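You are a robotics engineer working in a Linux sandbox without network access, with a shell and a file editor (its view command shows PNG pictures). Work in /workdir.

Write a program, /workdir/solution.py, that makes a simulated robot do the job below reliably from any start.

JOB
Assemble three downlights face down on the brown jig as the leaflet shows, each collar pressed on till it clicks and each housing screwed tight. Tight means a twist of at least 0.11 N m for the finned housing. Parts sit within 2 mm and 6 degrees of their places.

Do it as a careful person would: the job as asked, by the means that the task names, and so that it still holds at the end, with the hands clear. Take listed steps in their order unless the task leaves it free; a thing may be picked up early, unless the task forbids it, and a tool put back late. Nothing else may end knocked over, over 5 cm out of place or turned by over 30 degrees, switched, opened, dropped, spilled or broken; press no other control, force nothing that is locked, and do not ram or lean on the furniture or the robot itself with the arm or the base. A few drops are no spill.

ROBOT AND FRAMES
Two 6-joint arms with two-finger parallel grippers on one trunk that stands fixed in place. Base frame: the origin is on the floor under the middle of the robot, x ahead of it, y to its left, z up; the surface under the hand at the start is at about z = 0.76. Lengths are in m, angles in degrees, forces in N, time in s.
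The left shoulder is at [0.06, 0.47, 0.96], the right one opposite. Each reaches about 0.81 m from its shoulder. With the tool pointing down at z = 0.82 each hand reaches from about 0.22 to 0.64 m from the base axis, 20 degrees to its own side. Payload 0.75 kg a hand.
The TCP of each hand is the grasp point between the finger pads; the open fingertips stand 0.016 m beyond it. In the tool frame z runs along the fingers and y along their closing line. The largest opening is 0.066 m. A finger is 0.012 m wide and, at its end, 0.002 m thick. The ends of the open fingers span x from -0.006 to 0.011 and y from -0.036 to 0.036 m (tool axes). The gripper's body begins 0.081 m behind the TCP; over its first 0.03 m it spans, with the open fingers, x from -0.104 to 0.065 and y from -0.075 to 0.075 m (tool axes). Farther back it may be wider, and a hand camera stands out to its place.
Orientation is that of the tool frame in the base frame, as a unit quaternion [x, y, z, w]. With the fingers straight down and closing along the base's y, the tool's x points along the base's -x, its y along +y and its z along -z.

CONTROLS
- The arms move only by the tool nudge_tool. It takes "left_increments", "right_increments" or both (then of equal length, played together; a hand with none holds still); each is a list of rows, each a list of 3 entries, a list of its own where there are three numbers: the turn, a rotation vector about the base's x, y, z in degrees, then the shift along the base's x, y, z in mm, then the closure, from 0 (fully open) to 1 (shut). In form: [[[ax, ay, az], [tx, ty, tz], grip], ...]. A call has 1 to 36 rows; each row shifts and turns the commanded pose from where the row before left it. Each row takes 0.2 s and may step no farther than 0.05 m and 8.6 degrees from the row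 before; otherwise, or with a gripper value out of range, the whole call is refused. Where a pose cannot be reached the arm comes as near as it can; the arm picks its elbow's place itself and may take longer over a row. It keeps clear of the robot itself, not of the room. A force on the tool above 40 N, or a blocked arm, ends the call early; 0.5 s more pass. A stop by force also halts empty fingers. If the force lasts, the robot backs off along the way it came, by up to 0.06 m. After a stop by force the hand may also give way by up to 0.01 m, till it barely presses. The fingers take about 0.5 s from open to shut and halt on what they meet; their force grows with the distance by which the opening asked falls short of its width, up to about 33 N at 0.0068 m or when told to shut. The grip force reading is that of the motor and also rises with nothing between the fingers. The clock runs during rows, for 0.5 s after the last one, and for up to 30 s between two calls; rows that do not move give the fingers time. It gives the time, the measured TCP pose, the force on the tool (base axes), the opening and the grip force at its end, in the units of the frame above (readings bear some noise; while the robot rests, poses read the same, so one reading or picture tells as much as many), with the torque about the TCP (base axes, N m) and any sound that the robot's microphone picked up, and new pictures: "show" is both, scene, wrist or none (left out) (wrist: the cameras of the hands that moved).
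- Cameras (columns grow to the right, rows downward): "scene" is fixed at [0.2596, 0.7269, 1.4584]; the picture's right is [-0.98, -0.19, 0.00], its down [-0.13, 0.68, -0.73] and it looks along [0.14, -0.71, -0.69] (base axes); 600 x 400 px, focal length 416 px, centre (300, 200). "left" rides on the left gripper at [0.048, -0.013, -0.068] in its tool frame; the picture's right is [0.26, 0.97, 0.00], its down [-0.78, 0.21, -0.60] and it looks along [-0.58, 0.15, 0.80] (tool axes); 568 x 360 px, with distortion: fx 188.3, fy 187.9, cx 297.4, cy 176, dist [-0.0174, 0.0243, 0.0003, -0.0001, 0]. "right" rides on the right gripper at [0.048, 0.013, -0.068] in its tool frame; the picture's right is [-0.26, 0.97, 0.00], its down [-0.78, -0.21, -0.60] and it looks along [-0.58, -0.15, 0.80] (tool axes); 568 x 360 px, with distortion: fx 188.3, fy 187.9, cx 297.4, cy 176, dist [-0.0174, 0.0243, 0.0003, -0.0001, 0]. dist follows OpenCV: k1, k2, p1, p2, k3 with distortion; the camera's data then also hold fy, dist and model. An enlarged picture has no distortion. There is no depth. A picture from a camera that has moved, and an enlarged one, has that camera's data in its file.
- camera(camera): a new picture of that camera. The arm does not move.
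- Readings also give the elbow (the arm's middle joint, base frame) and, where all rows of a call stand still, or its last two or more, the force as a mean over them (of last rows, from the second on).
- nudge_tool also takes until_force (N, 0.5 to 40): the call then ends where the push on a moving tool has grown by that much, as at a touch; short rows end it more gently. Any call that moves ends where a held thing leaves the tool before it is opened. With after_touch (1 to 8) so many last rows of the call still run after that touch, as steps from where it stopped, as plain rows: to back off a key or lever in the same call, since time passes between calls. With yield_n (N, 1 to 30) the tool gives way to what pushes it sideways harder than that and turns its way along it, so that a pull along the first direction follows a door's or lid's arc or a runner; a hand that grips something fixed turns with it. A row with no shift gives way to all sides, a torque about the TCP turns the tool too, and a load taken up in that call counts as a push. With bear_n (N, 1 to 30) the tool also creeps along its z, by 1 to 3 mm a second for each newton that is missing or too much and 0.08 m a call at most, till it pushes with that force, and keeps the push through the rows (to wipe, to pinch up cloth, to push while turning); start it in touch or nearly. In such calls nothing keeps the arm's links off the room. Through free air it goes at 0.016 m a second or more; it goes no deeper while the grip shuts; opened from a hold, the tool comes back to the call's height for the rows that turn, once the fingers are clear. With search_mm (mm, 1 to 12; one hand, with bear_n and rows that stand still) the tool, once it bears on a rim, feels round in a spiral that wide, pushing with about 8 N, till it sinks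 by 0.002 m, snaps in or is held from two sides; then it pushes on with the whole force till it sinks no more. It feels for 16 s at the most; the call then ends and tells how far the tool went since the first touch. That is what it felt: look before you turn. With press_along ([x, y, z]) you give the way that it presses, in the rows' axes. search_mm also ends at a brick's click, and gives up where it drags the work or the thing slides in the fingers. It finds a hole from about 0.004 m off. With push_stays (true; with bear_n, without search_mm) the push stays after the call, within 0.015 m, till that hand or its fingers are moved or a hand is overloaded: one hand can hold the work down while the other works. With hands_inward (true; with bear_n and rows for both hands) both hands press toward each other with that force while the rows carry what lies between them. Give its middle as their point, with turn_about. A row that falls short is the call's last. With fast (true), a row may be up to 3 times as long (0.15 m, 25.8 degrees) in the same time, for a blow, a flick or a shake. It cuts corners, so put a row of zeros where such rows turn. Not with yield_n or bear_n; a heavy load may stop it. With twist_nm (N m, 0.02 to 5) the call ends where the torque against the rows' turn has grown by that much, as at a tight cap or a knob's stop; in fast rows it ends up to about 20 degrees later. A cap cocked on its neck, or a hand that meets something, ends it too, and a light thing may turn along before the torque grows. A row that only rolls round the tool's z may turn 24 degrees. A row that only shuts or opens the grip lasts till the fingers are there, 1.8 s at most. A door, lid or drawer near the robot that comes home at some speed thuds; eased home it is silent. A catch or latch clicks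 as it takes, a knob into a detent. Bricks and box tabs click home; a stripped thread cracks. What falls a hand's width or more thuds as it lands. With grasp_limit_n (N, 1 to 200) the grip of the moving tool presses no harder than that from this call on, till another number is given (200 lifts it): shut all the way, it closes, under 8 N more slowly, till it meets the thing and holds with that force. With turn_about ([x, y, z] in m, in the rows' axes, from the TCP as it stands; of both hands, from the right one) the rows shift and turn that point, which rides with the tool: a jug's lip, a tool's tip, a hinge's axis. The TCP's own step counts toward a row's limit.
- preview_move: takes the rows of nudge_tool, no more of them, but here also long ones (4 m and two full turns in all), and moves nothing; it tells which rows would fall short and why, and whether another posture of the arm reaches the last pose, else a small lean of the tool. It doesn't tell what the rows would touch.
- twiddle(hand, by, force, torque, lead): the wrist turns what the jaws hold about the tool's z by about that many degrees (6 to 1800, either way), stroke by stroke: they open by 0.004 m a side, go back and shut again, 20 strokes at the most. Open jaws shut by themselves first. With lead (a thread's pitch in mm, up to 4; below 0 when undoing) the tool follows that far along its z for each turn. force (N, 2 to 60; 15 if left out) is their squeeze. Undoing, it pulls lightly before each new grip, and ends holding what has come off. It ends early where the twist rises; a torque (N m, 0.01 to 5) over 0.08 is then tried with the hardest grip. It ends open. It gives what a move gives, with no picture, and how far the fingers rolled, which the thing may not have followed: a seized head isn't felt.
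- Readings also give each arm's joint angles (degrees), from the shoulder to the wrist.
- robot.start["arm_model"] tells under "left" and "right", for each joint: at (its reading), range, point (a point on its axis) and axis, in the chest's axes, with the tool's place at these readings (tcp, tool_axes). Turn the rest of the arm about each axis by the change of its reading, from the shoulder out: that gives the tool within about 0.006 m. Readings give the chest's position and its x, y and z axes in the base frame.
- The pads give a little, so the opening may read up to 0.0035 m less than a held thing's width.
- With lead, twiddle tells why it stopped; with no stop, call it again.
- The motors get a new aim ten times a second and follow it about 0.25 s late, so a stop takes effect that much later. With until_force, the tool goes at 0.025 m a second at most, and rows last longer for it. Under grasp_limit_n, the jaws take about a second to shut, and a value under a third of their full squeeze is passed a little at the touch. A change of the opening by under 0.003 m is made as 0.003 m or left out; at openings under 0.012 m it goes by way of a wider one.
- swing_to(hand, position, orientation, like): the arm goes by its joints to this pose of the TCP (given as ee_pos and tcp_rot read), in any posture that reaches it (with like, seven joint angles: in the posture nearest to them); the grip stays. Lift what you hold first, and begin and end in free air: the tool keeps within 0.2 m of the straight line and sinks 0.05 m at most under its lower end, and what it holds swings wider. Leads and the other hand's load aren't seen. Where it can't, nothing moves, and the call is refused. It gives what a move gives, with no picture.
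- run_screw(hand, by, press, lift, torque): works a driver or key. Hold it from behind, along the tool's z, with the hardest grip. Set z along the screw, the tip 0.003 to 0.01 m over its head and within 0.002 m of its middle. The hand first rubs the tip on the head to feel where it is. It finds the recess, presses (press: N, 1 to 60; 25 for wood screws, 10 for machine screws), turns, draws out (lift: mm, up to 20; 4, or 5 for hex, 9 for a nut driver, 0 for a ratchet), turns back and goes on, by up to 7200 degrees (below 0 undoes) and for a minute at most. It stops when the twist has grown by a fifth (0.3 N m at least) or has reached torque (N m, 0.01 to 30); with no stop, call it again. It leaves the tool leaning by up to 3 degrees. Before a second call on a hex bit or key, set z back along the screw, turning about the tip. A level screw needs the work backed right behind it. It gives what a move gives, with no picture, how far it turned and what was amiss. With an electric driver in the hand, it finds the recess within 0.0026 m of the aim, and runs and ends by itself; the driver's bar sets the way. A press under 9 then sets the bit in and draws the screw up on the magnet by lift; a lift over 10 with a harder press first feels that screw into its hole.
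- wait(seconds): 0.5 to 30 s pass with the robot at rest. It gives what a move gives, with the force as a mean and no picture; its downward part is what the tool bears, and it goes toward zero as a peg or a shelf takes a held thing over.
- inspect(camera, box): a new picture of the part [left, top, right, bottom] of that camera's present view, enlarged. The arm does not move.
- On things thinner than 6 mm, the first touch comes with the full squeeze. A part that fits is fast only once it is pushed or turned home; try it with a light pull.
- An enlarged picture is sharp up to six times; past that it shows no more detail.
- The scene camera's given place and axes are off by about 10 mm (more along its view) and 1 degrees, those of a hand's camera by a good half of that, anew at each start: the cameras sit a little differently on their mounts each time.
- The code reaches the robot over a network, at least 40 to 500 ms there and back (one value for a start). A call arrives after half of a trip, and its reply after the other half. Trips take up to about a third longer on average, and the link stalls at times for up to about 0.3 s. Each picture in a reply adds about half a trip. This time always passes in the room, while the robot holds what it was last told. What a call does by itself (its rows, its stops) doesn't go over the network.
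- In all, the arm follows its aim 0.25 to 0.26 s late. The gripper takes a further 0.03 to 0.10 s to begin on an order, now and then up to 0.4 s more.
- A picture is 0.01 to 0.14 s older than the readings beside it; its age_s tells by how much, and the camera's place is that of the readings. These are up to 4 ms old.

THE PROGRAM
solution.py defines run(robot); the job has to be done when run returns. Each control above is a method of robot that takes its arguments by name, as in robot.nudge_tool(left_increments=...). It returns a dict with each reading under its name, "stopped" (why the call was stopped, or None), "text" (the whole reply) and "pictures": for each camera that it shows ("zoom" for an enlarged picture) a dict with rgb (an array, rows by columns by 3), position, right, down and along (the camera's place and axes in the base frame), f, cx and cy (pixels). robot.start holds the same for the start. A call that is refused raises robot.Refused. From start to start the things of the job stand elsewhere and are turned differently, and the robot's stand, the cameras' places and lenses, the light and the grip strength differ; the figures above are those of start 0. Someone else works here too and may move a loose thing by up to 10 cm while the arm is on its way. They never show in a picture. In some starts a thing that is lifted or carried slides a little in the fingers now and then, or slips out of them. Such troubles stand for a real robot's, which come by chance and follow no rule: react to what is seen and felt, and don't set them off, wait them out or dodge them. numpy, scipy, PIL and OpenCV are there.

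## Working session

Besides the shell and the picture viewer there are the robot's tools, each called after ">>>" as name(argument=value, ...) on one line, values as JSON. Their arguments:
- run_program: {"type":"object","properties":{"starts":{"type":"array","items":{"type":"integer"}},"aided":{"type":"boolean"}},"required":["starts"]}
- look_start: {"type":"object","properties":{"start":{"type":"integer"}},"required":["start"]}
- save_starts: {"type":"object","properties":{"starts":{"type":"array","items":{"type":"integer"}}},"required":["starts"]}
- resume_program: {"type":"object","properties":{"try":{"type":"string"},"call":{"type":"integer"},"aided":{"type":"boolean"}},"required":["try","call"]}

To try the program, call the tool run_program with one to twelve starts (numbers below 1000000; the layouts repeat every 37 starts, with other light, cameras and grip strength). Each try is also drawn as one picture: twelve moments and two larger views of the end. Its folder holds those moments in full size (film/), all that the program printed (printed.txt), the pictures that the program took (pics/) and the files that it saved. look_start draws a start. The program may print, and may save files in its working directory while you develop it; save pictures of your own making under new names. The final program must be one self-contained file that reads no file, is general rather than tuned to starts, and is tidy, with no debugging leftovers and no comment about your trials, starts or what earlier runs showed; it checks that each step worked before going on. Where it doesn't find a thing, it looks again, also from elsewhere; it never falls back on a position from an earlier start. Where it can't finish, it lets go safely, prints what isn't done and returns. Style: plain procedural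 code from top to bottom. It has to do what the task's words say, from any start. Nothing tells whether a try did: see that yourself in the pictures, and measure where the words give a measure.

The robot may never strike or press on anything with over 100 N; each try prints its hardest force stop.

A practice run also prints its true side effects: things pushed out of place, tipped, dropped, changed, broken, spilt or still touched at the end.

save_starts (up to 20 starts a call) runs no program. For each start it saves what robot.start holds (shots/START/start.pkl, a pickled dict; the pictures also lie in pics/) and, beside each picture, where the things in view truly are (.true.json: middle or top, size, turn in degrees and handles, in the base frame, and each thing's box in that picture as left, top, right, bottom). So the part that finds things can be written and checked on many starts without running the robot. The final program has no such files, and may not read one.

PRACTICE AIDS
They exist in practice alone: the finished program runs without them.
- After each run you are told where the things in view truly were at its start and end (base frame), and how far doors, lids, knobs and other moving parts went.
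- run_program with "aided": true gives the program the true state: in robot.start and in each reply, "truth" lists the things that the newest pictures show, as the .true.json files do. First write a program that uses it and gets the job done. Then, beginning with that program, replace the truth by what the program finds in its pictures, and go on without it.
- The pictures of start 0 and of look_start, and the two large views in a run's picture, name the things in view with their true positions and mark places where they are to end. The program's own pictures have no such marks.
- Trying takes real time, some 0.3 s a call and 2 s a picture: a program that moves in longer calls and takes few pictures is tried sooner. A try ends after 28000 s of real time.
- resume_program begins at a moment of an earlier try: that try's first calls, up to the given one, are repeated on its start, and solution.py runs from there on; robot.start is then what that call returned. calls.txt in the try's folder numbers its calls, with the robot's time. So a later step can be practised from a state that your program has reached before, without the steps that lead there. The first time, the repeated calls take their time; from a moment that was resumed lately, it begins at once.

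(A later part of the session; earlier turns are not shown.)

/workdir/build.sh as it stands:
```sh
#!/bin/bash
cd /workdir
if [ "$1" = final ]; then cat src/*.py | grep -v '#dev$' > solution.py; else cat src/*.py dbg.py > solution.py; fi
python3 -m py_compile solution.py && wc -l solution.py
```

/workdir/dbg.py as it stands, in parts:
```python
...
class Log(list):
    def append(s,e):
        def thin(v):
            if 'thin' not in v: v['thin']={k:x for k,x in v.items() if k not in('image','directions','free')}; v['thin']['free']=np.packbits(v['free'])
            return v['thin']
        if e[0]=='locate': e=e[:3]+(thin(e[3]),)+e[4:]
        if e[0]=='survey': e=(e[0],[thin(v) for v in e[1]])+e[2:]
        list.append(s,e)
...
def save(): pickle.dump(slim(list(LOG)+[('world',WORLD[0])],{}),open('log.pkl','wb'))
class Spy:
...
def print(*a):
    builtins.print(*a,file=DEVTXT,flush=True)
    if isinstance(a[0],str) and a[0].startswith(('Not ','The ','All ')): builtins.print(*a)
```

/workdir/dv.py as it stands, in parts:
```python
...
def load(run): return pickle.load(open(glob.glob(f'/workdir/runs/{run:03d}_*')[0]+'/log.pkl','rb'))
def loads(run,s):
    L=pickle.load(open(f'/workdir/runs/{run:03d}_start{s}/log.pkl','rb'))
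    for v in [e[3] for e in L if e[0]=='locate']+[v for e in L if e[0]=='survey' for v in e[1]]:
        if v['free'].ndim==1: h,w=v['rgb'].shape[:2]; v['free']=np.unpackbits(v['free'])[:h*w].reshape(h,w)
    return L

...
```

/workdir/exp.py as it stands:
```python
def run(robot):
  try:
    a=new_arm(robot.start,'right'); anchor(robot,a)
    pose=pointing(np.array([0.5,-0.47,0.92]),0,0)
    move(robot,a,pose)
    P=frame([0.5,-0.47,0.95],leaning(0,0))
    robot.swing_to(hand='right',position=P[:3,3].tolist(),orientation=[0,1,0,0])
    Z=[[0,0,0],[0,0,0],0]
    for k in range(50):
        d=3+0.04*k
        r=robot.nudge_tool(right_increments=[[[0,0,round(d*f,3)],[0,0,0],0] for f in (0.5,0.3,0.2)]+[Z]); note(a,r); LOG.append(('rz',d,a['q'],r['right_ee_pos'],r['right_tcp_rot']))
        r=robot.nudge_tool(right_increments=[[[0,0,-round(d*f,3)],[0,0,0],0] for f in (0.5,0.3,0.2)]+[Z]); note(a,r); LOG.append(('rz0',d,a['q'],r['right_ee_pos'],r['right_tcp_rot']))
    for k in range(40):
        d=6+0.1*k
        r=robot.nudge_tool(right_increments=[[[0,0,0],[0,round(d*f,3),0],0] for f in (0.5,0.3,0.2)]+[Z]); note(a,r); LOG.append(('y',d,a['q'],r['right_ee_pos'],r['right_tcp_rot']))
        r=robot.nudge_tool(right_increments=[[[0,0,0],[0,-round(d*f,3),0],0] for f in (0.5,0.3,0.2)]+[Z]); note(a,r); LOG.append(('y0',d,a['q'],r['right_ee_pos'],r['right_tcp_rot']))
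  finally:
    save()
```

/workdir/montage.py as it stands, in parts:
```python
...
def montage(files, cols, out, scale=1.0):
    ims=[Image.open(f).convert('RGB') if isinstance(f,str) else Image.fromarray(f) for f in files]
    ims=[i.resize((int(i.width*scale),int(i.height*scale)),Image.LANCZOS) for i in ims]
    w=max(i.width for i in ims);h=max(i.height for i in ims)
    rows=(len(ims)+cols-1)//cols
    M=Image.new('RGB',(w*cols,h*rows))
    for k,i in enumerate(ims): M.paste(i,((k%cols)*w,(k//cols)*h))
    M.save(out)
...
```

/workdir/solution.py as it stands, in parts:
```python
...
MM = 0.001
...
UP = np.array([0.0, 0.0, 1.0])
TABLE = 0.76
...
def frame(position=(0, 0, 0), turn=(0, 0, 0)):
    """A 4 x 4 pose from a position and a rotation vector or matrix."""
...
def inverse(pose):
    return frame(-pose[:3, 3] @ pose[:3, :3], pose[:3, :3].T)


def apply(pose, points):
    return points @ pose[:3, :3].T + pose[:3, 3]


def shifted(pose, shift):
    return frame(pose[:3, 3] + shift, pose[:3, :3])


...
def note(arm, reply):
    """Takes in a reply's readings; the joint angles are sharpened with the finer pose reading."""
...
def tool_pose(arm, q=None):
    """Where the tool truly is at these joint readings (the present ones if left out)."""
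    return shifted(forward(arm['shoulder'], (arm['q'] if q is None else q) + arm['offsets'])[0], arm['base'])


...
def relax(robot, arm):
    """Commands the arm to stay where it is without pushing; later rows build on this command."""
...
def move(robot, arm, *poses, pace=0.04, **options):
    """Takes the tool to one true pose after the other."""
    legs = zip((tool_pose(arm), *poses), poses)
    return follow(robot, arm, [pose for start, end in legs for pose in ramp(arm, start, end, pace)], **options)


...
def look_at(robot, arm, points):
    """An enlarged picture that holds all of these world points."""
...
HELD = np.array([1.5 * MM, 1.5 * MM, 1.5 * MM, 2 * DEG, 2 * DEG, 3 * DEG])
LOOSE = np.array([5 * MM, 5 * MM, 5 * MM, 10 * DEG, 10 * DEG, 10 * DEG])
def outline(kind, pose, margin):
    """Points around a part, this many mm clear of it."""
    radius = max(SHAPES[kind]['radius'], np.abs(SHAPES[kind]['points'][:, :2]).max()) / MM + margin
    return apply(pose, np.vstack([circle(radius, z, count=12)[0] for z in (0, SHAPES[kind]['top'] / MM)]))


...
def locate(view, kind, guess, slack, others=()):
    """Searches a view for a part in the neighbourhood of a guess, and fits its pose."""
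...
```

View /workdir/runs/057_start1021/film.png

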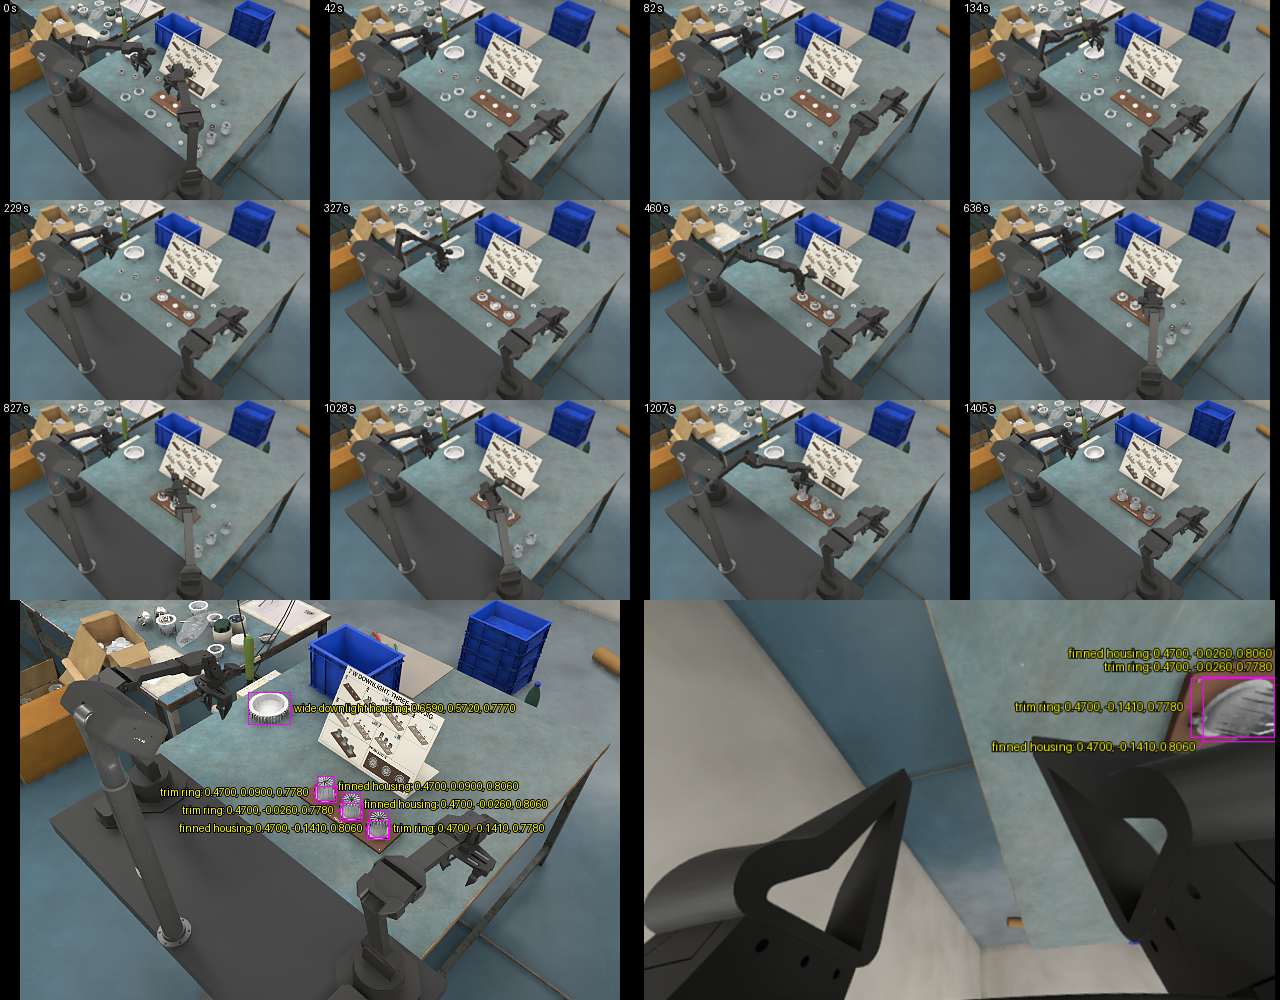

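```bash
cd /workdir && ls runs/057_start1021/film; ls runs/057_start1021/pics | grep -c png; ls runs/057_start1021/pics | head -8; sed -n '195,215p' runs/057_start1021/calls.txt | cut -c1-200; cat montage.py | head -30
```

```text
00_0s.png
01_42s.png
02_82s.png
03_134s.png
04_229s.png
05_327s.png
06_460s.png
07_636s.png
08_827s.png
09_1028s.png
10_1207s.png
11_1405s.png
192
000_left.json
000_left.png
000_right.json
000_right.png
000_scene.json
000_scene.png
006_zoom.json
006_zoom.png
195 351.9 s nudge_tool
196 352.0 s inspect
197 354.3 s nudge_tool
198 354.4 s inspect
199 356.4 s nudge_tool
200 357.5 s nudge_tool
201 361.1 s nudge_tool
202 361.3 s inspect
203 363.2 s nudge_tool
204 363.3 s inspect
205 367.6 s nudge_tool
206 367.7 s inspect
207 368.8 s swing_to
208 369.9 s nudge_tool
209 371.5 s nudge_tool
210 371.6 s inspect
211 376.0 s nudge_tool
212 379.4 s nudge_tool
213 381.1 s nudge_tool
214 381.2 s inspect
215 383.5 s nudge_tool
import sys
from PIL import Image
def montage(files, cols, out, scale=1.0):
    ims=[Image.open(f).convert('RGB') if isinstance(f,str) else Image.fromarray(f) for f in files]
    ims=[i.resize((int(i.width*scale),int(i.height*scale)),Image.LANCZOS) for i in ims]
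    w=max(i.width for i in ims);h=max(i.height for i in ims)
    rows=(len(ims)+cols-1)//cols
    M=Image.new('RGB',(w*cols,h*rows))
    for k,i in enumerate(ims): M.paste(i,((k%cols)*w,(k//cols)*h))
    M.save(out)
if __name__=='__main__':
    montage(sys.argv[4:],int(sys.argv[2]),sys.argv[1],float(sys.argv[3]))
```

```bash
cd /workdir && python3 - <<'E'
import glob,os,re
from PIL import Image,ImageDraw
from montage import montage
import numpy as np
fs=[f for f in sorted(glob.glob('runs/057_start1021/pics/*_zoom.png')) if 222<=int(os.path.basename(f)[:3])<=325]
print(len(fs))
ims=[]
for f in fs[:42]:
    im=Image.open(f).convert('RGB').resize((256,162),Image.LANCZOS)
    ImageDraw.Draw(im).text((4,4),os.path.basename(f)[:3],fill=(255,255,0))
    ims.append(np.array(im))
montage(ims,6,'v/lens1021.png')
E
```

```text
29
```

View /workdir/v/lens1021.png

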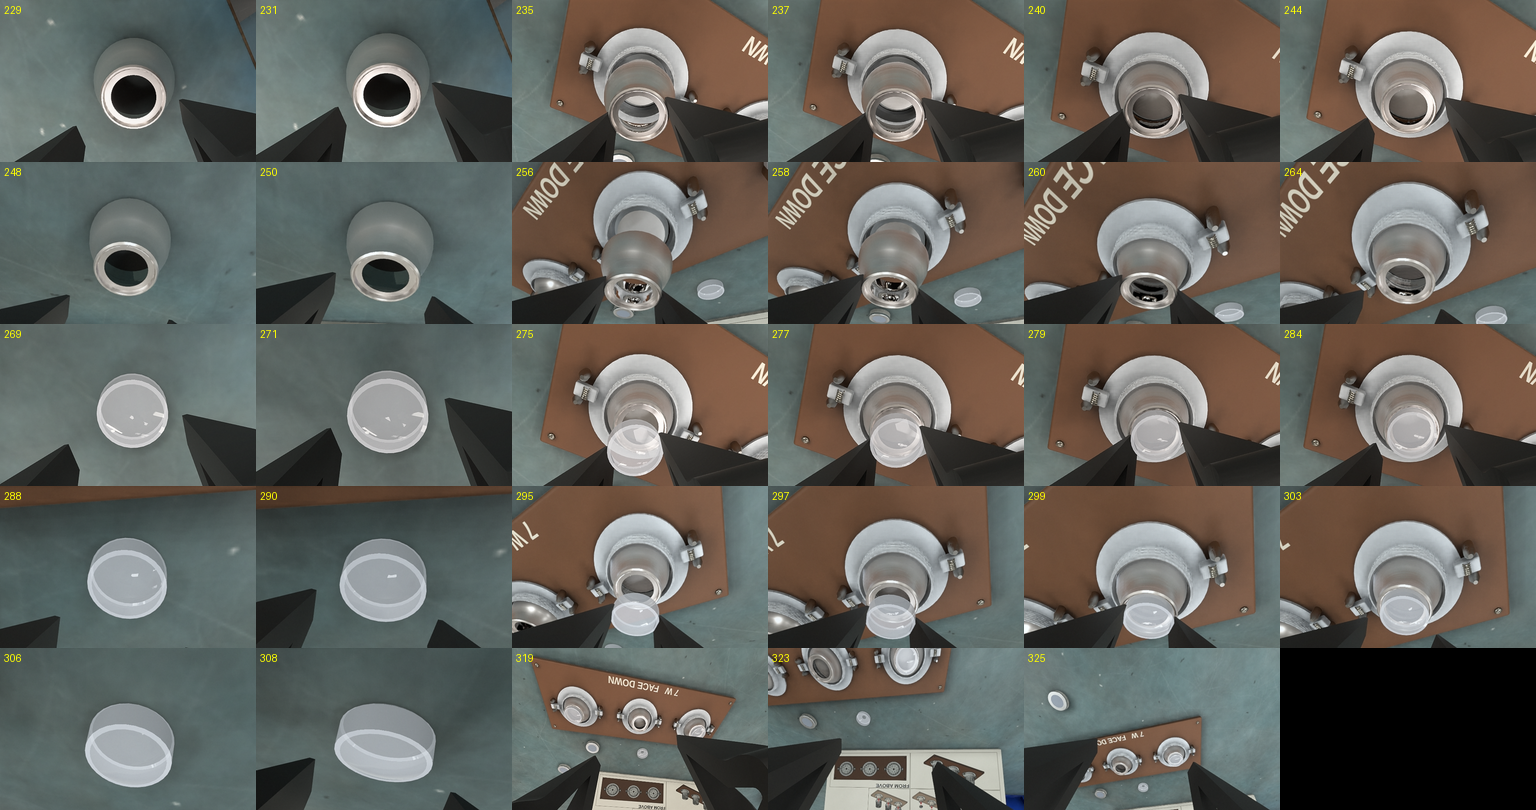

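```bash
cd /workdir && python3 - <<'E'
import glob,os,re
from PIL import Image,ImageDraw
from montage import montage
import numpy as np
fs=[f for f in sorted(glob.glob('runs/057_start1021/pics/*_zoom.png')) if 326<=int(os.path.basename(f)[:3])<=400]
print(len(fs))
ims=[]
for f in fs[:20]:
    im=Image.open(f).convert('RGB').resize((300,190),Image.LANCZOS)
    ImageDraw.Draw(im).text((4,4),os.path.basename(f)[:3],fill=(255,255,0))
    ims.append(np.array(im))
montage(ims,5,'v/lens1021b.png')
E
```

```text
21
```

View /workdir/v/lens1021b.png

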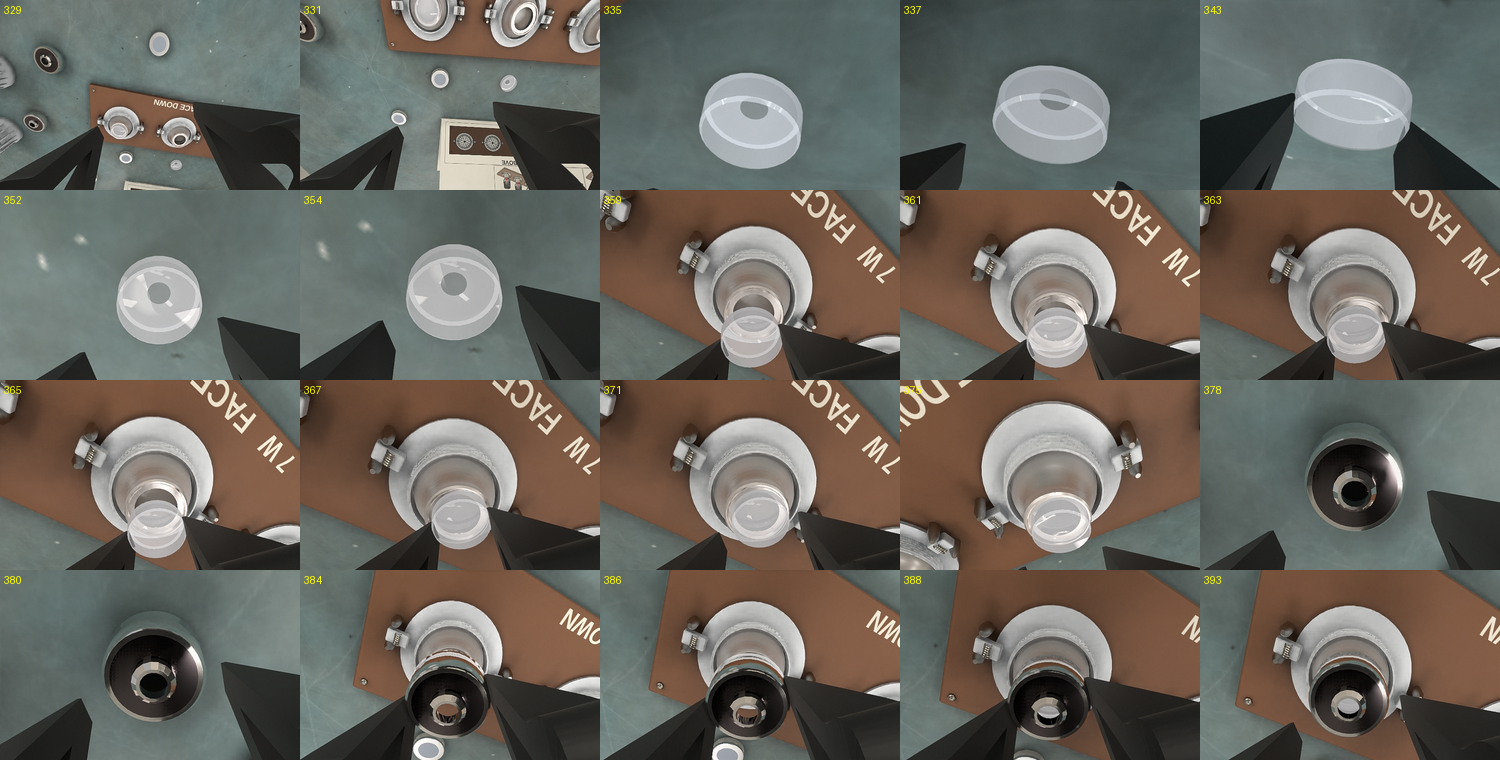

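```bash
cd /workdir && python3 - <<'E'
from PIL import Image,ImageDraw
from montage import montage
import numpy as np
ims=[]
for n in (271,308,303,354,337,375):
    im=Image.open(f'runs/057_start1021/pics/{n}_zoom.png').convert('RGB').resize((500,317),Image.LANCZOS)
    ImageDraw.Draw(im).text((4,4),str(n),fill=(255,255,0))
    ims.append(np.array(im))
montage(ims,3,'v/lens1021c.png')
E
sed -n '304,320p' runs/057_start1021/calls.txt; cat runs/057_start1021/pics/308_zoom.json; cat dbg.py; cat mkres.py
```

```text
304 549.4 s nudge_tool
305 550.2 s swing_to
306 551.6 s nudge_tool
307 553.2 s nudge_tool
308 558.9 s nudge_tool
309 563.4 s nudge_tool
310 565.2 s nudge_tool
311 565.4 s inspect
312 568.8 s nudge_tool
313 568.9 s inspect
314 572.2 s nudge_tool
315 573.2 s nudge_tool
316 576.5 s nudge_tool
317 576.6 s inspect
318 580.1 s nudge_tool
319 580.3 s inspect
320 584.8 s nudge_tool
{"position": [0.5085, 0.0485, 0.8207], "right": [0.4196, 0.8838, -0.2069], "down": [0.3979, 0.0257, 0.9171], "along": [0.8158, -0.4672, -0.3409], "f": 743.7, "cx": 309.1, "cy": 405.0, "age_s": 0.104}
import pickle,time
class Log(list):
    def append(s,e):
        def thin(v):
            if 'thin' not in v: v['thin']={k:x for k,x in v.items() if k not in('image','directions','free')}; v['thin']['free']=np.packbits(v['free'])
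            return v['thin']
        if e[0]=='locate': e=e[:3]+(thin(e[3]),)+e[4:]
        if e[0]=='survey': e=(e[0],[thin(v) for v in e[1]])+e[2:]
        list.append(s,e)
LOG=Log(); TAG=['']; WORLD=[]; LAST={}
np.set_printoptions(precision=2,suppress=True,linewidth=200)
def slim(x,memo):
    if isinstance(x,dict):
        if id(x) not in memo:
            memo[id(x)]={}; memo[id(x)].update({k:slim(v,memo) for k,v in x.items() if k not in('image','directions','solid')})
        return memo[id(x)]
    if isinstance(x,(list,tuple)): return [slim(v,memo) for v in x]
    return x
def save(): pickle.dump(slim(list(LOG)+[('world',WORLD[0])],{}),open('log.pkl','wb'))
class Spy:
    def __init__(s,r): s.r=r; s.start=r.start; s.Refused=r.Refused; LAST['robot']=r; LAST['n']=0
    def __getattr__(s,n):
        def f(**k):
            r=getattr(s.r,n)(**k); LAST['n']+=1
            if 'clock' in r: LAST['clock']=r['clock']
            if n=='inspect' and 'truth' in r: LOG.append(('truth',r['truth']))
            if 'truth' in r: LAST['truth']=r['truth']
            for l in r.get('text','').split('\n'):
                if l.startswith('heard'): print('   HEARD',l)
            return r
        return f
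def CLOCK(): return f"t={LAST.get('clock')} call={LAST['n']} cpu={time.process_time():.0f}"
def TRUTH(pose):
    if 'truth' not in LAST: return ''
    T=LAST['truth']; T=T['things'] if isinstance(T,dict) else T
    b=np.mean([a['base'] for a in WORLD[0]['arms'].values()],0); p=pose[:3,3]-b
    return ' '.join(f"{t['name'].split()[-1][:3]}({t['centre'][0]*1e3:.0f},{t['centre'][1]*1e3:.0f},{t['foot_top_z'][0]*1e3-760:.0f}-{t['foot_top_z'][1]*1e3-760:.0f},t{t['tilt']}"+(f",y{t['yaw']:.0f})" if t['name'][0] in 'tf' else ')') for t in sorted(T,key=lambda t:t['centre'][2]) if np.hypot(t['centre'][0]-p[0],t['centre'][1]-p[1])<0.03)
DEVTXT=open('dev.txt','w'); import builtins
def print(*a):
    builtins.print(*a,file=DEVTXT,flush=True)
    if isinstance(a[0],str) and a[0].startswith(('Not ','The ','All ')): builtins.print(*a)
"""mkres.py run start exp.py: dev build + the calibration of that try + an experiment"""
import sys,pickle,base64,glob,re,os,numpy as np
run,start,exp=int(sys.argv[1]),sys.argv[2],sys.argv[3]
d=f'runs/{run:03d}_start{start}'
W=[e for e in pickle.load(open(d+'/log.pkl','rb')) if e[0]=='world'][0][1]
found=[np.array([float(x) for x in re.search(r'\[(.*)\]',l)[1].split()]) for l in open(d+'/dev.txt') if l.startswith('found housing')][:3]
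for p,f in zip([p for p in W['parts'] if p['kind']=='housing'],found):
    p['pose']=np.eye(4); p['pose'][:3,3]=f; p['station']=None; p['carries']=0; p['guesses']=0
W['poor views']=[]
os.system('./build.sh')
open('solution.py','a').write(f'''
def run(robot):
    import base64
    robot=Spy(robot); world=pickle.loads(base64.b64decode({base64.b64encode(pickle.dumps(W))!r})); WORLD.append(world)
    r=robot.wait(seconds=0.5)
    for arm in world['arms'].values():
        note(arm,r); arm['parked']=False; arm['load']=None; arm['opening']=OPEN; relax(robot,arm)
    try: experiment(robot,world)
    except Exception: print('The trace',__import__('traceback').format_exc())
    finally: save()
def true_things(robot,name):
    robot.camera(camera='scene')
    T=LAST['truth']; T=T['things'] if isinstance(T,dict) else T
    return [t for t in T if t['name'].startswith(name)]
'''+open(exp).read())
print([l for l in open(d+'/dev.txt') if l.startswith('housing')][0])
```

View /workdir/v/lens1021c.png

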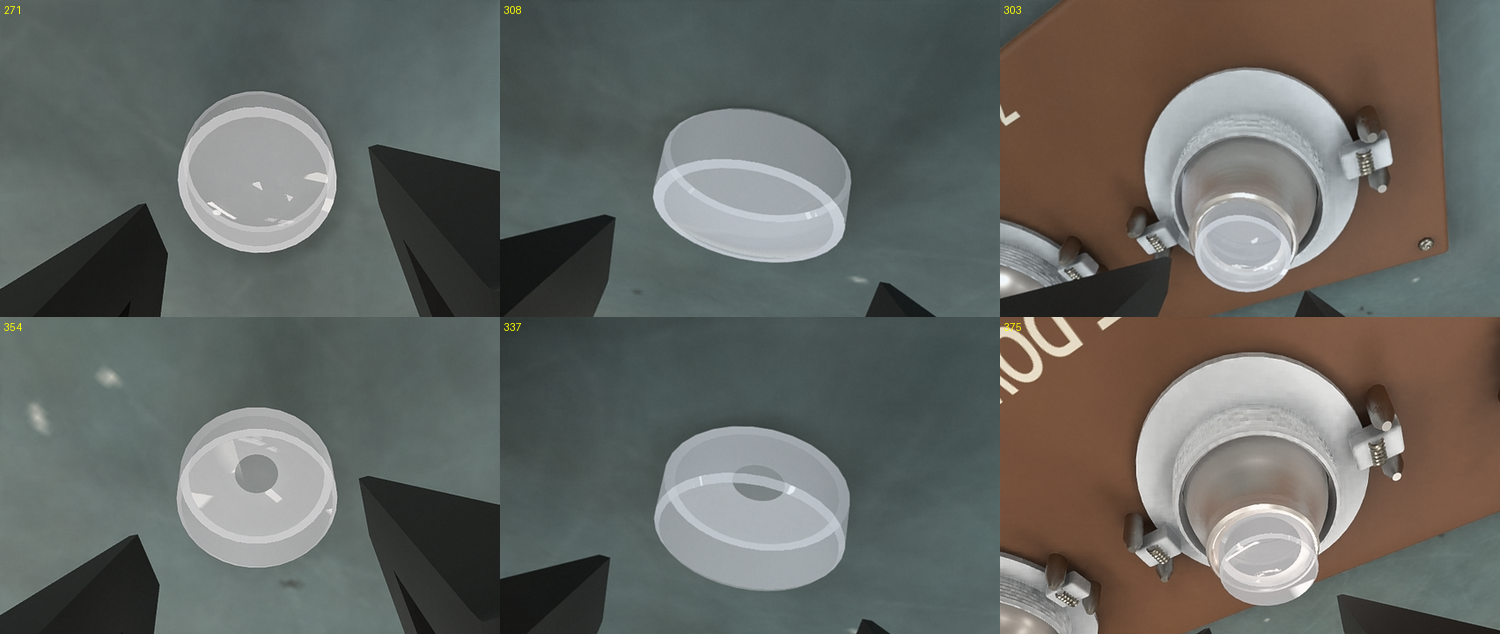

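```bash
cd /workdir && diff -rq src old/src_046 && ./build.sh && grep -n '#dev$' src/*.py | cut -c1-220 && cat st.py
```

```text
1625 solution.py
src/d_arm.py:70:            print('   STOPPED', reply['stopped'])  #dev
src/d_arm.py:83:        print('   REFUSED relax')  #dev
src/d_arm.py:109:    before = arm['q']  #dev
src/d_arm.py:111:    LOG.append(('follow', arm['name'], np.array([before] + [joints_for(arm, p) for p in poses]), way, arm['q'], bool(reply['stopped']), arm['load'] and arm['load']['kind'], __import__('sys')._getframe(2)
src/d_arm.py:157:        print('   miss', miss / MM)  #dev
src/d_arm.py:212:        LOG.append(('look', arm['name'], backward(arm['shoulder'], stated_camera(picture) @ inverse(arm['stated mount'])), arm['q']))  #dev
src/d_arm.py:216:        print('   settling')  #dev
src/e_calibration.py:120:    print(arm['name'], len(sightings), misfits.round(1), arm['offsets'] / DEG, arm['base'] / MM, difference(arm['mount'], arm['stated mount']) / np.repeat([MM, DEG], 3))  #dev
src/f_survey.py:119:                print('found', kind, round(score, 2), place)  #dev
src/f_survey.py:132:    print('leaflet', round(best[0], 2), best[1][:3, 3] - world['jig'][:3, 3])  #dev
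src/h_handle.py:48:    LOG.append(('locate', TAG[0], kind, view, guess, slack, [p for _, p in others], fit))  #dev
src/h_handle.py:49:    print('    ', TAG[0], 'LOOSE' * (slack is LOOSE), kind, round(fit['share'], 2), difference(fit['pose'], guess) / np.repeat([MM, DEG], 3))  #dev
src/h_handle.py:67:        print('   POOR view', kind, round(fit['share'], 2))  #dev
src/h_handle.py:111:        TAG[0] = 'fetch'  #dev
src/h_handle.py:123:    print('   width', arm['width'], difference(tool_pose(arm), above(0)) / np.repeat([MM, DEG], 3))  #dev
src/h_handle.py:141:        print('   lost at', arm['width'], part['last seen'], CLOCK())  #dev
src/h_handle.py:149:    TAG[0] = 'held'  #dev
src/h_handle.py:181:        print('   set down', (tool_pose(arm) @ arm['held'])[:3, 3] / MM - carry['place'] / MM)  #dev
src/h_handle.py:201:    TAG[0] = 'base'  #dev
src/h_handle.py:239:        print('   aim', (tool_pose(arm) @ arm['held'] - goal)[:3, 3] / MM)  #dev
src/h_handle.py:246:        print('   down', -miss / MM, 'off', round(standing_off(kind, pose, seat) / MM, 1), TRUTH(seat))  #dev
src/h_handle.py:266:        TAG[0] = 'after'  #dev
src/h_handle.py:272:    if fit['found']: print('   after', (fit['pose'] - fit['seat'])[:3, 3] / MM, 'off', round(standing_off(kind, fit['pose'], fit['seat']) / MM, 1), TRUTH(seat))  #dev
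src/h_handle.py:309:        print('   touch', (tool_pose(arm)[:3, 3] + touch - top) / MM, arm['name'], lean / DEG)  #dev
src/h_handle.py:311:        print('   press', force, (tool_pose(arm)[:3, 3] + touch - top) / MM, reply[arm['name'] + '_contact_force'])  #dev
src/h_handle.py:356:        print('   stroke', round(turn / DEG), round(total / DEG), arm['width'], reply[arm['name'] + '_ft_torque'], reply[arm['name'] + '_contact_force'], TRUTH(part['pose']))  #dev
src/h_handle.py:370:    print('   strokes', plan['arm']['name'], plan['lean'] / DEG, plan['first'] / DEG, plan['stroke'] / DEG)  #dev
src/h_handle.py:374:    print('   tight', tight, round(turned_by / DEG))  #dev
src/i_run.py:8:    print(part['kind'], part['pose'][:3, 3], carry['arm']['name'], round(carry['cost'], 1), np.round([carry['heading'] / DEG, carry['end heading'] / DEG, carry['lean'] / DEG]), carry['place'], CLOCK())  #d
src/i_run.py:52:            print('The plan is blocked', kind, carry['cost'])  #dev
src/i_run.py:89:    LOG.append(('survey', views, world['jig'], {k: dict(a) for k, a in arms.items()}))  #dev
src/i_run.py:124:    robot = Spy(robot)  #dev
src/i_run.py:129:    WORLD.append(world)  #dev
src/i_run.py:135:            print('The trace', __import__('traceback').format_exc())  #dev
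src/i_run.py:136:        finally:  #dev
src/i_run.py:137:            save()  #dev
"""st.py run: compact digest of dev.txt"""
import re,glob,sys,numpy as np
def vec(s): return np.array([float(x) for x in s.split()])
for f in sorted(glob.glob(f'runs/{int(sys.argv[1]):03d}_*/dev.txt')):
    out=[]; odd=[]; found=[]
    for l in open(f):
        m=re.match(r'(ring|bowl|lens|collar|led|housing) \[.*?\] (\w+) (\S+) \[(.*?)\] (\S+)',l)
        if m: out.append(f" {m[1][:3]}:{m[2][0]}{vec(m[4])[2]:.0f}"+('' if m[5]=='None' else '>')); last=l
        elif l.startswith('found'): found.append(float(l.split()[2]))
        elif l.startswith('   down'): out[-1]+='d'
        elif l.startswith('   slid'): out[-1]+='s'
        elif l.startswith('   aim') and 'REP' in l: out[-1]+='/'
        elif l.startswith('   miss'): out[-1]+='m'
        elif 'POOR' in l: out[-1]+='P'
        elif 'LOOSE' in l: out[-1]+='L'
        elif l.startswith('   press'): out[-1]+='p'
        elif l.startswith('   tight'): out[-1]+='T'+l.split()[2]
        elif l.startswith('   after'):
            o=float(re.search(r'off (\S+)',l)[1])
            if o>1.0: out[-1]+=f'[{o}]'
        elif l.startswith('The') or 'REFUSED' in l or 'Not' in l: out[-1:]=[(out[-1] if out else '')+' !'+l.strip()[:40]+'!']
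        elif 'STOPPED' in l and 'torque' not in l and 'twist' not in l and 'left the tool' not in l: out[-1:]=[(out[-1] if out else '')+' S:'+l.strip()[8:70]]
        elif 'HEARD' in l and not re.search('snap|click',l): out[-1]+=' H:'+l.strip()[12:50]
    print(f.split('/')[1],f'found {len(found)}',''.join(out),last.split()[-1])
```

>>> run_program(starts=[1021], aided=true)

```text
start 1021: the program ran to its end; ended at 1310 s after 698 calls; force stops 0; side effects: none; picture: runs/058_start1021/film.png
truly, at the start (base frame, m): trim ring middle [0.304, 0.281, 0.766], turned -103.0 degrees; small bowl middle [0.448, 0.485, 0.773], turned 99.0 degrees; led module middle [0.562, -0.123, 0.765], turned -156.0 degrees; trim ring middle [0.404, 0.253, 0.766], turned -91.0 degrees; small bowl middle [0.485, 0.374, 0.773], turned -25.0 degrees; led module middle [0.331, -0.096, 0.765], turned -116.0 degrees; trim ring middle [0.318, 0.054, 0.766], turned 151.0 degrees; small bowl middle [0.577, 0.235, 0.773], turned 175.0 degrees; led module middle [0.647, -0.205, 0.765], turned -167.0 degrees; small collar middle [0.383, -0.259, 0.771], turned -89.0 degrees; finned housing middle [0.29, -0.35, 0.791], turned -43.0 degrees; small collar middle [0.72, -0.233, 0.771], turned -22.0 degrees; finned housing middle [0.415, -0.353, 0.791], turned -81.0 degrees; small collar middle [0.5, -0.304, 0.771], turned -107.0 degrees; finned housing middle [0.536, -0.374, 0.791], turned -91.0 degrees; downlight leaflet middle [0.748, 0.09, 0.893], turned -92.0 degrees
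truly, at the end (base frame, m): trim ring middle [0.47, -0.025, 0.778], turned -91.0 degrees; small bowl middle [0.47, -0.14, 0.788], turned -2.0 degrees; led module middle [0.471, -0.026, 0.817], turned -129.0 degrees; trim ring middle [0.47, 0.091, 0.778], turned -89.0 degrees; small bowl middle [0.47, 0.09, 0.788], turned -54.0 degrees; led module middle [0.47, -0.14, 0.817], turned -139.0 degrees; trim ring middle [0.47, -0.139, 0.778], turned 90.0 degrees; small bowl middle [0.47, -0.025, 0.788], turned 141.0 degrees; finned housing middle [0.47, 0.091, 0.806], turned -153.0 degrees; finned housing middle [0.47, -0.139, 0.806], turned 119.0 degrees; finned housing middle [0.47, -0.025, 0.806], turned 129.0 degrees; wide downlight housing middle [0.659, 0.572, 0.777], turned -90.0 degrees
All three downlights are assembled.
```

```bash
cd /workdir && cp old/final_b.py solution.py && python3 st.py 58 && grep -n '^lens' runs/058_start1021/dev.txt && awk '/^lens/{c++} c>=3 && c<=4' runs/058_start1021/dev.txt | head -40; diff <(cut -d' ' -f1,4 runs/057_start1021/calls.txt) <(cut -d' ' -f1,4 runs/058_start1021/calls.txt) | head -5; sed -n '309,318p' runs/058_start1021/calls.txt
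```

```text
058_start1021 found 18  rin:l0d rin:r8d rin:l0> rin:r15d bow:l0d bow:l0> bow:r0d bow:l21d len:r0d len:l15d len:l36> len:r8d col:r0dp col:r15ddp col:r40>Lmmm col:l0dp led:r0d led:r15d led:r21>m led:l0md hou:r15dT903 hou:r0> hou:l0mdT906 hou:r0dT904 cpu=103
124:lens [ 0.27 -0.23  0.76] right 0.0 [50. 40.  0.] None t=402.9 call=229 cpu=70
139:lens [0.54 0.11 0.76] left 4.3 [-20. -40.  15.] None t=436.6 call=247 cpu=73
154:lens [0.56 0.   0.76] left 14.8 [ -40. -110.   36.] [ 0.25 -0.    0.76] t=466.7 call=265 cpu=75
160:lens [ 0.25 -0.01  0.76] right 4.0 [70. 50.  8.] None t=491.1 call=279 cpu=75
lens [0.56 0.   0.76] left 14.8 [ -40. -110.   36.] [ 0.25 -0.    0.76] t=466.7 call=265 cpu=75
     fetch  lens 0.92 [ 1.05 -0.22 -0.23 -0.01  0.05  0.  ]
     fetch  lens 0.9 [-0.08  0.06 -0.01 -0.   -0.02 -0.  ]
   width 0.0253 [-0.32 -0.39 -1.59  0.06  0.11 -0.19]
     held  lens 0.85 [ 0.2  -0.27  0.67  0.   -0.45  0.  ]
   set down [-0.39 -0.83  0.96]
lens [ 0.25 -0.01  0.76] right 4.0 [70. 50.  8.] None t=491.1 call=279 cpu=75
     fetch  lens 0.93 [ 0.26  1.94  0.67  0.13  0.03 -0.  ]
     fetch  lens 0.93 [-0.19 -0.02  0.24  0.05  0.04 -0.  ]
   width 0.0253 [-0.18  0.49  0.08  0.09 -0.1  -0.17]
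     held  lens 0.85 [ 0.52  0.18  0.26 -0.48 -1.55  0.01]
     base  ring 0.85 [ 0.19  0.45 -0.06 -0.05  0.1   0.17]
     held  lens 0.85 [ 0.01  0.01 -0.   -0.04 -0.16  0.  ]
     base  ring 0.82 [-0.    0.57  0.08 -0.06  0.09  0.19]
   aim [ 0.94 -0.91  9.18]
     held  lens 0.85 [ 0.1   0.08 -0.15  0.04 -0.03 -0.  ]
     base  ring 0.79 [-0.24 -0.5   0.06 -0.06  0.06  0.4 ]
   down [ 0.84  1.28 -0.21] off -0.1 rin(470,-25,12-25,t0,y-90) bow(470,-25,15-41,t0) len(471,-24,38-49,t0)
     base  ring 0.84 [-0.1  -0.02 -0.16 -0.01  0.08  0.32]
     after  lens 0.76 [ 0.86  0.83  0.04  0.02  0.01 -0.  ]
   after [0.86 0.83 0.04] off 0.0 rin(470,-25,12-25,t0,y-90) bow(470,-25,15-41,t0) len(471,-25,38-49,t0)
collar [ 0.37 -0.26  0.76] right 0.0 [30. 40.  0.] None t=522.4 call=297 cpu=81
     fetch  collar 0.88 [-0.28  0.55  0.3  -0.12  0.09 -0.  ]
     fetch  collar 0.89 [-0.22 -0.02 -0.06 -0.06  0.05 -0.  ]
   width 0.0367 [-0.79 -0.26  0.49 -0.07  0.03  0.12]
     held  collar 0.95 [-0.38 -0.33 -0.   -0.43 -0.01  0.  ]
     base  ring 0.83 [ 0.84 -0.35  0.12 -0.03  0.03  0.19]
     held  collar 0.96 [-0.02  0.    0.01  0.01  0.04 -0.  ]
     base  ring 0.81 [ 0.56 -0.12  0.02 -0.02  0.01  0.23]
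   aim [ 0.32 -0.09 21.02]
     held  collar 0.9 [ 0.05  0.02 -0.05  0.02 -0.07 -0.  ]
     base  ring 0.8 [ 0.7  -0.39 -0.01 -0.06  0.03  0.37]
   down [0.6  0.57 0.18] off 0.2 rin(471,-140,12-25,t0,y90) bow(471,-140,15-41,t0) len(471,-140,38-49,t0) col(471,-140,35-58,t0)
     base  ring 0.82 [ 0.03  0.25 -0.2   0.07 -0.01 -0.21]
     after  collar 0.85 [ 0.65 -0.81  0.06 -0.18  0.03 -0.01]
   after [ 0.65 -0.81  0.06] off 0.1 rin(470,-140,12-25,t0,y89) bow(470,-140,15-41,t0) len(470,-140,38-49,t0) col(471,-140,35-58,t0)
     base  ring 0.81 [ 0.4   0.31  0.13  0.04  0.02 -0.24]
   touch [ 0.21  0.54 -0.32] right 0.0
   HEARD heard: snap
   press 20 [ 1.25  1.68 -1.02] [-6.3, -4.2, 21.3]
275,277c275,277
< 275 nudge_tool
< 276 swing_to
< 277 nudge_tool
---
309 547.8 s nudge_tool
310 548.0 s inspect
311 549.1 s swing_to
312 550.2 s nudge_tool
313 552.0 s nudge_tool
314 552.2 s inspect
315 554.6 s nudge_tool
316 555.4 s nudge_tool
317 555.6 s inspect
318 557.8 s nudge_tool
```

```bash
cd /workdir && paste <(sed -n '264,292p' runs/057_start1021/calls.txt) <(sed -n '264,292p' runs/058_start1021/calls.txt); grep -n inspect runs/057_start1021/calls.txt | awk -F: '{print $1}' > /tmp/a; ls runs/057_start1021/pics | grep zoom.png | cut -c1-3 > /tmp/b; paste /tmp/a /tmp/b | sed -n '95,112p' | tr '\n' ';'; for n in 306 308 319; do cat runs/057_start1021/pics/${n}_zoom.json; echo; done
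```

```text
264 468.9 s nudge_tool	264 466.7 s nudge_tool
265 469.1 s inspect	265 466.8 s inspect
266 472.5 s nudge_tool	266 470.3 s nudge_tool
267 474.5 s nudge_tool	267 472.4 s nudge_tool
268 474.7 s inspect	268 472.5 s inspect
269 476.9 s nudge_tool	269 474.8 s nudge_tool
270 477.1 s inspect	270 474.9 s inspect
271 478.9 s nudge_tool	271 476.9 s nudge_tool
272 480.5 s nudge_tool	272 478.0 s nudge_tool
273 482.1 s nudge_tool	273 482.2 s nudge_tool
274 483.2 s nudge_tool	274 484.1 s nudge_tool
275 486.4 s nudge_tool	275 484.2 s inspect
276 487.2 s swing_to	276 487.3 s nudge_tool
277 492.0 s nudge_tool	277 488.1 s swing_to
278 493.1 s nudge_tool	278 489.5 s nudge_tool
279 496.7 s nudge_tool	279 491.1 s nudge_tool
280 496.9 s inspect	280 497.1 s nudge_tool
281 500.6 s nudge_tool	281 501.6 s nudge_tool
282 501.8 s nudge_tool	282 503.4 s nudge_tool
283 505.2 s nudge_tool	283 503.6 s inspect
284 505.4 s inspect	284 505.8 s nudge_tool
285 507.5 s nudge_tool	285 505.9 s inspect
286 507.6 s inspect	286 507.7 s nudge_tool
287 511.2 s nudge_tool	287 508.8 s nudge_tool
288 514.5 s nudge_tool	288 512.4 s nudge_tool
289 514.6 s inspect	289 512.6 s inspect
290 516.8 s nudge_tool	290 514.7 s nudge_tool
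291 516.9 s inspect	291 514.9 s inspect
292 522.1 s nudge_tool	292 518.2 s nudge_tool
257	295;259	297;261	299;265	303;268	306;270	308;280	319;284	323;286	325;289	329;291	331;295	335;297	337;302	343;311	352;313	354;317	359;319	361;{"position": [0.5097, 0.0481, 0.8422], "right": [0.4299, 0.8791, -0.2059], "down": [0.3932, 0.023, 0.9191], "along": [0.8127, -0.4761, -0.3358], "f": 691.0, "cx": 283.3, "cy": 537.8, "age_s": 0.084}
{"position": [0.5085, 0.0485, 0.8207], "right": [0.4196, 0.8838, -0.2069], "down": [0.3979, 0.0257, 0.9171], "along": [0.8158, -0.4672, -0.3409], "f": 743.7, "cx": 309.1, "cy": 405.0, "age_s": 0.104}
{"position": [0.3654, -0.0579, 1.025], "right": [-0.2475, 0.9686, -0.0242], "down": [0.6558, 0.1859, 0.7317], "along": [0.7132, 0.1653, -0.6812], "f": 295.1, "cx": 284.4, "cy": 275.6, "age_s": 0.096}
```

```bash
cd /workdir && cat > exp.py <<'E'
def experiment(robot,world):
    pass
def run(robot):
    robot=Spy(robot); world=pickle.loads(__import__('base64').b64decode(BLOB)); WORLD.append(world)
    arm=world['arms'][1]
    r=robot.wait(seconds=0.5); note(arm,r)
    b=np.mean([a['base'] for a in world['arms'].values()],0)
    arm['opening']=(25.4-10)*MM; arm['load']=None
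    print('The width',arm['width'],r['left_gripper_force'])
    relax(robot,arm)
    for k in range(8):
        T=true_things(robot,'spot lens')
        p=tool_pose(arm)[:3,3]
        place=np.array([0.56,0.0,0.76]) if k==0 else apply(tool_pose(arm),held[:3,3])
        view=look_at(robot,arm,outline('lens',frame(place),14))
        fit=locate(view,'lens',frame(place) if k==0 else view['tool']@held,LOOSE if k==0 else HELD)
        held=inverse(view['tool'])@fit['pose']
        T=LAST['truth']; T=T['things'] if isinstance(T,dict) else T
        T=[(t['centre'],t['tilt']) for t in T if t['name'].startswith('spot') and abs(t['centre'][0]-0.56)<0.04]
        print('The lens',k,round(fit['share'],2),'hold point in tool',apply(held,np.array([0,0,0.004]))/MM,'tip z',(apply(tool_pose(arm),np.array([0.003,0,0.016]))[2]-TABLE)/MM,arm['width'],T)
        move(robot,arm,shifted(tool_pose(arm),0.012*UP),pace=0.012)
    save()
E
python3 - <<'E'
import pickle,base64,os
W=[e for e in pickle.load(open('runs/058_start1021/log.pkl','rb')) if e[0]=='world'][0][1]
W['poor views']=[]
os.system('./build.sh')
open('solution.py','a').write(f"\nBLOB={base64.b64encode(pickle.dumps(W))!r}\n"+'''
def true_things(robot,name):
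    robot.camera(camera='scene')
    T=LAST['truth']; T=T['things'] if isinstance(T,dict) else T
    return [t for t in T if t['name'].startswith(name)]
'''+open('exp.py').read())
E
```

```text
1625 solution.py
```

>>> resume_program(try="057_start1021", call=274, aided=true)

```text
start 1021: the program ran to its end; ended at 503 s after 27 calls; force stops 0; side effects: dl lens3 is still touched; picture: runs/059_start1021/film.png
truly, at the start (base frame, m): trim ring middle [0.304, 0.281, 0.766], turned -103.0 degrees; small bowl middle [0.448, 0.485, 0.773], turned 99.0 degrees; led module middle [0.562, -0.123, 0.765], turned -156.0 degrees; trim ring middle [0.404, 0.253, 0.766], turned -91.0 degrees; small bowl middle [0.485, 0.374, 0.773], turned -25.0 degrees; led module middle [0.331, -0.096, 0.765], turned -116.0 degrees; trim ring middle [0.318, 0.054, 0.766], turned 151.0 degrees; small bowl middle [0.577, 0.235, 0.773], turned 175.0 degrees; led module middle [0.647, -0.205, 0.765], turned -167.0 degrees; small collar middle [0.383, -0.259, 0.771], turned -89.0 degrees; finned housing middle [0.29, -0.35, 0.791], turned -43.0 degrees; small collar middle [0.72, -0.233, 0.771], turned -22.0 degrees; finned housing middle [0.415, -0.353, 0.791], turned -81.0 degrees; small collar middle [0.5, -0.304, 0.771], turned -107.0 degrees; finned housing middle [0.536, -0.374, 0.791], turned -91.0 degrees; downlight leaflet middle [0.748, 0.09, 0.893], turned -92.0 degrees
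truly, at the end (base frame, m): trim ring middle [0.47, -0.025, 0.778], turned -90.0 degrees; small bowl middle [0.47, -0.14, 0.788], turned 3.0 degrees; spot lens middle [0.47, -0.14, 0.804], turned 134.0 degrees; led module middle [0.562, -0.123, 0.765], turned -156.0 degrees; trim ring middle [0.47, 0.091, 0.778], turned -90.0 degrees; small bowl middle [0.47, 0.09, 0.788], turned -54.0 degrees; led module middle [0.331, -0.096, 0.765], turned -116.0 degrees; trim ring middle [0.47, -0.14, 0.778], turned 91.0 degrees; small bowl middle [0.47, -0.025, 0.788], turned 145.0 degrees; spot lens middle [0.572, -0.005, 0.87], turned -88.0 degrees; led module middle [0.647, -0.205, 0.765], turned -167.0 degrees; small collar middle [0.383, -0.259, 0.771], turned -89.0 degrees; finned housing middle [0.29, -0.35, 0.791], turned -43.0 degrees; small collar middle [0.72, -0.233, 0.771], turned -22.0 degrees; finned housing middle [0.415, -0.353, 0.791], turned -81.0 degrees; small collar middle [0.5, -0.304, 0.771], turned -107.0 degrees
The width 0.0253 33.3
The lens 0 0.78 hold point in tool [ 6.69  0.25 17.26] tip z 8.744062548905251 0.0253 [([0.574, -0.004, 0.767], 0)]
The lens 1 0.74 hold point in tool [ 6.67  0.24 17.33] tip z 20.73004318640925 0.0253 [([0.574, -0.004, 0.779], 0)]
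The lens 2 0.79 hold point in tool [ 6.66  0.23 17.36] tip z 34.69370408967632 0.0253 [([0.573, -0.005, 0.793], 0)]
The lens 3 0.83 hold point in tool [ 6.68  0.25 17.3 ] tip z 51.3233024680817 0.0253 [([0.573, -0.007, 0.809], 1)]
The lens 4 0.75 hold point in tool [ 6.72  0.24 17.23] tip z 63.71228399935791 0.0253 [([0.573, -0.007, 0.822], 1)]
The lens 5 0.82 hold point in tool [ 6.66  0.25 17.3 ] tip z 76.8180981780614 0.0253 [([0.573, -0.007, 0.835], 1)]
The lens 6 0.74 hold point in tool [ 6.66  0.25 17.33] tip z 88.31857842939539 0.0253 [([0.573, -0.007, 0.846], 1)]
The lens 7 0.67 hold point in tool [ 6.71  0.23 17.25] tip z 100.76647994302846 0.0253 [([0.574, -0.007, 0.859], 1)]
```

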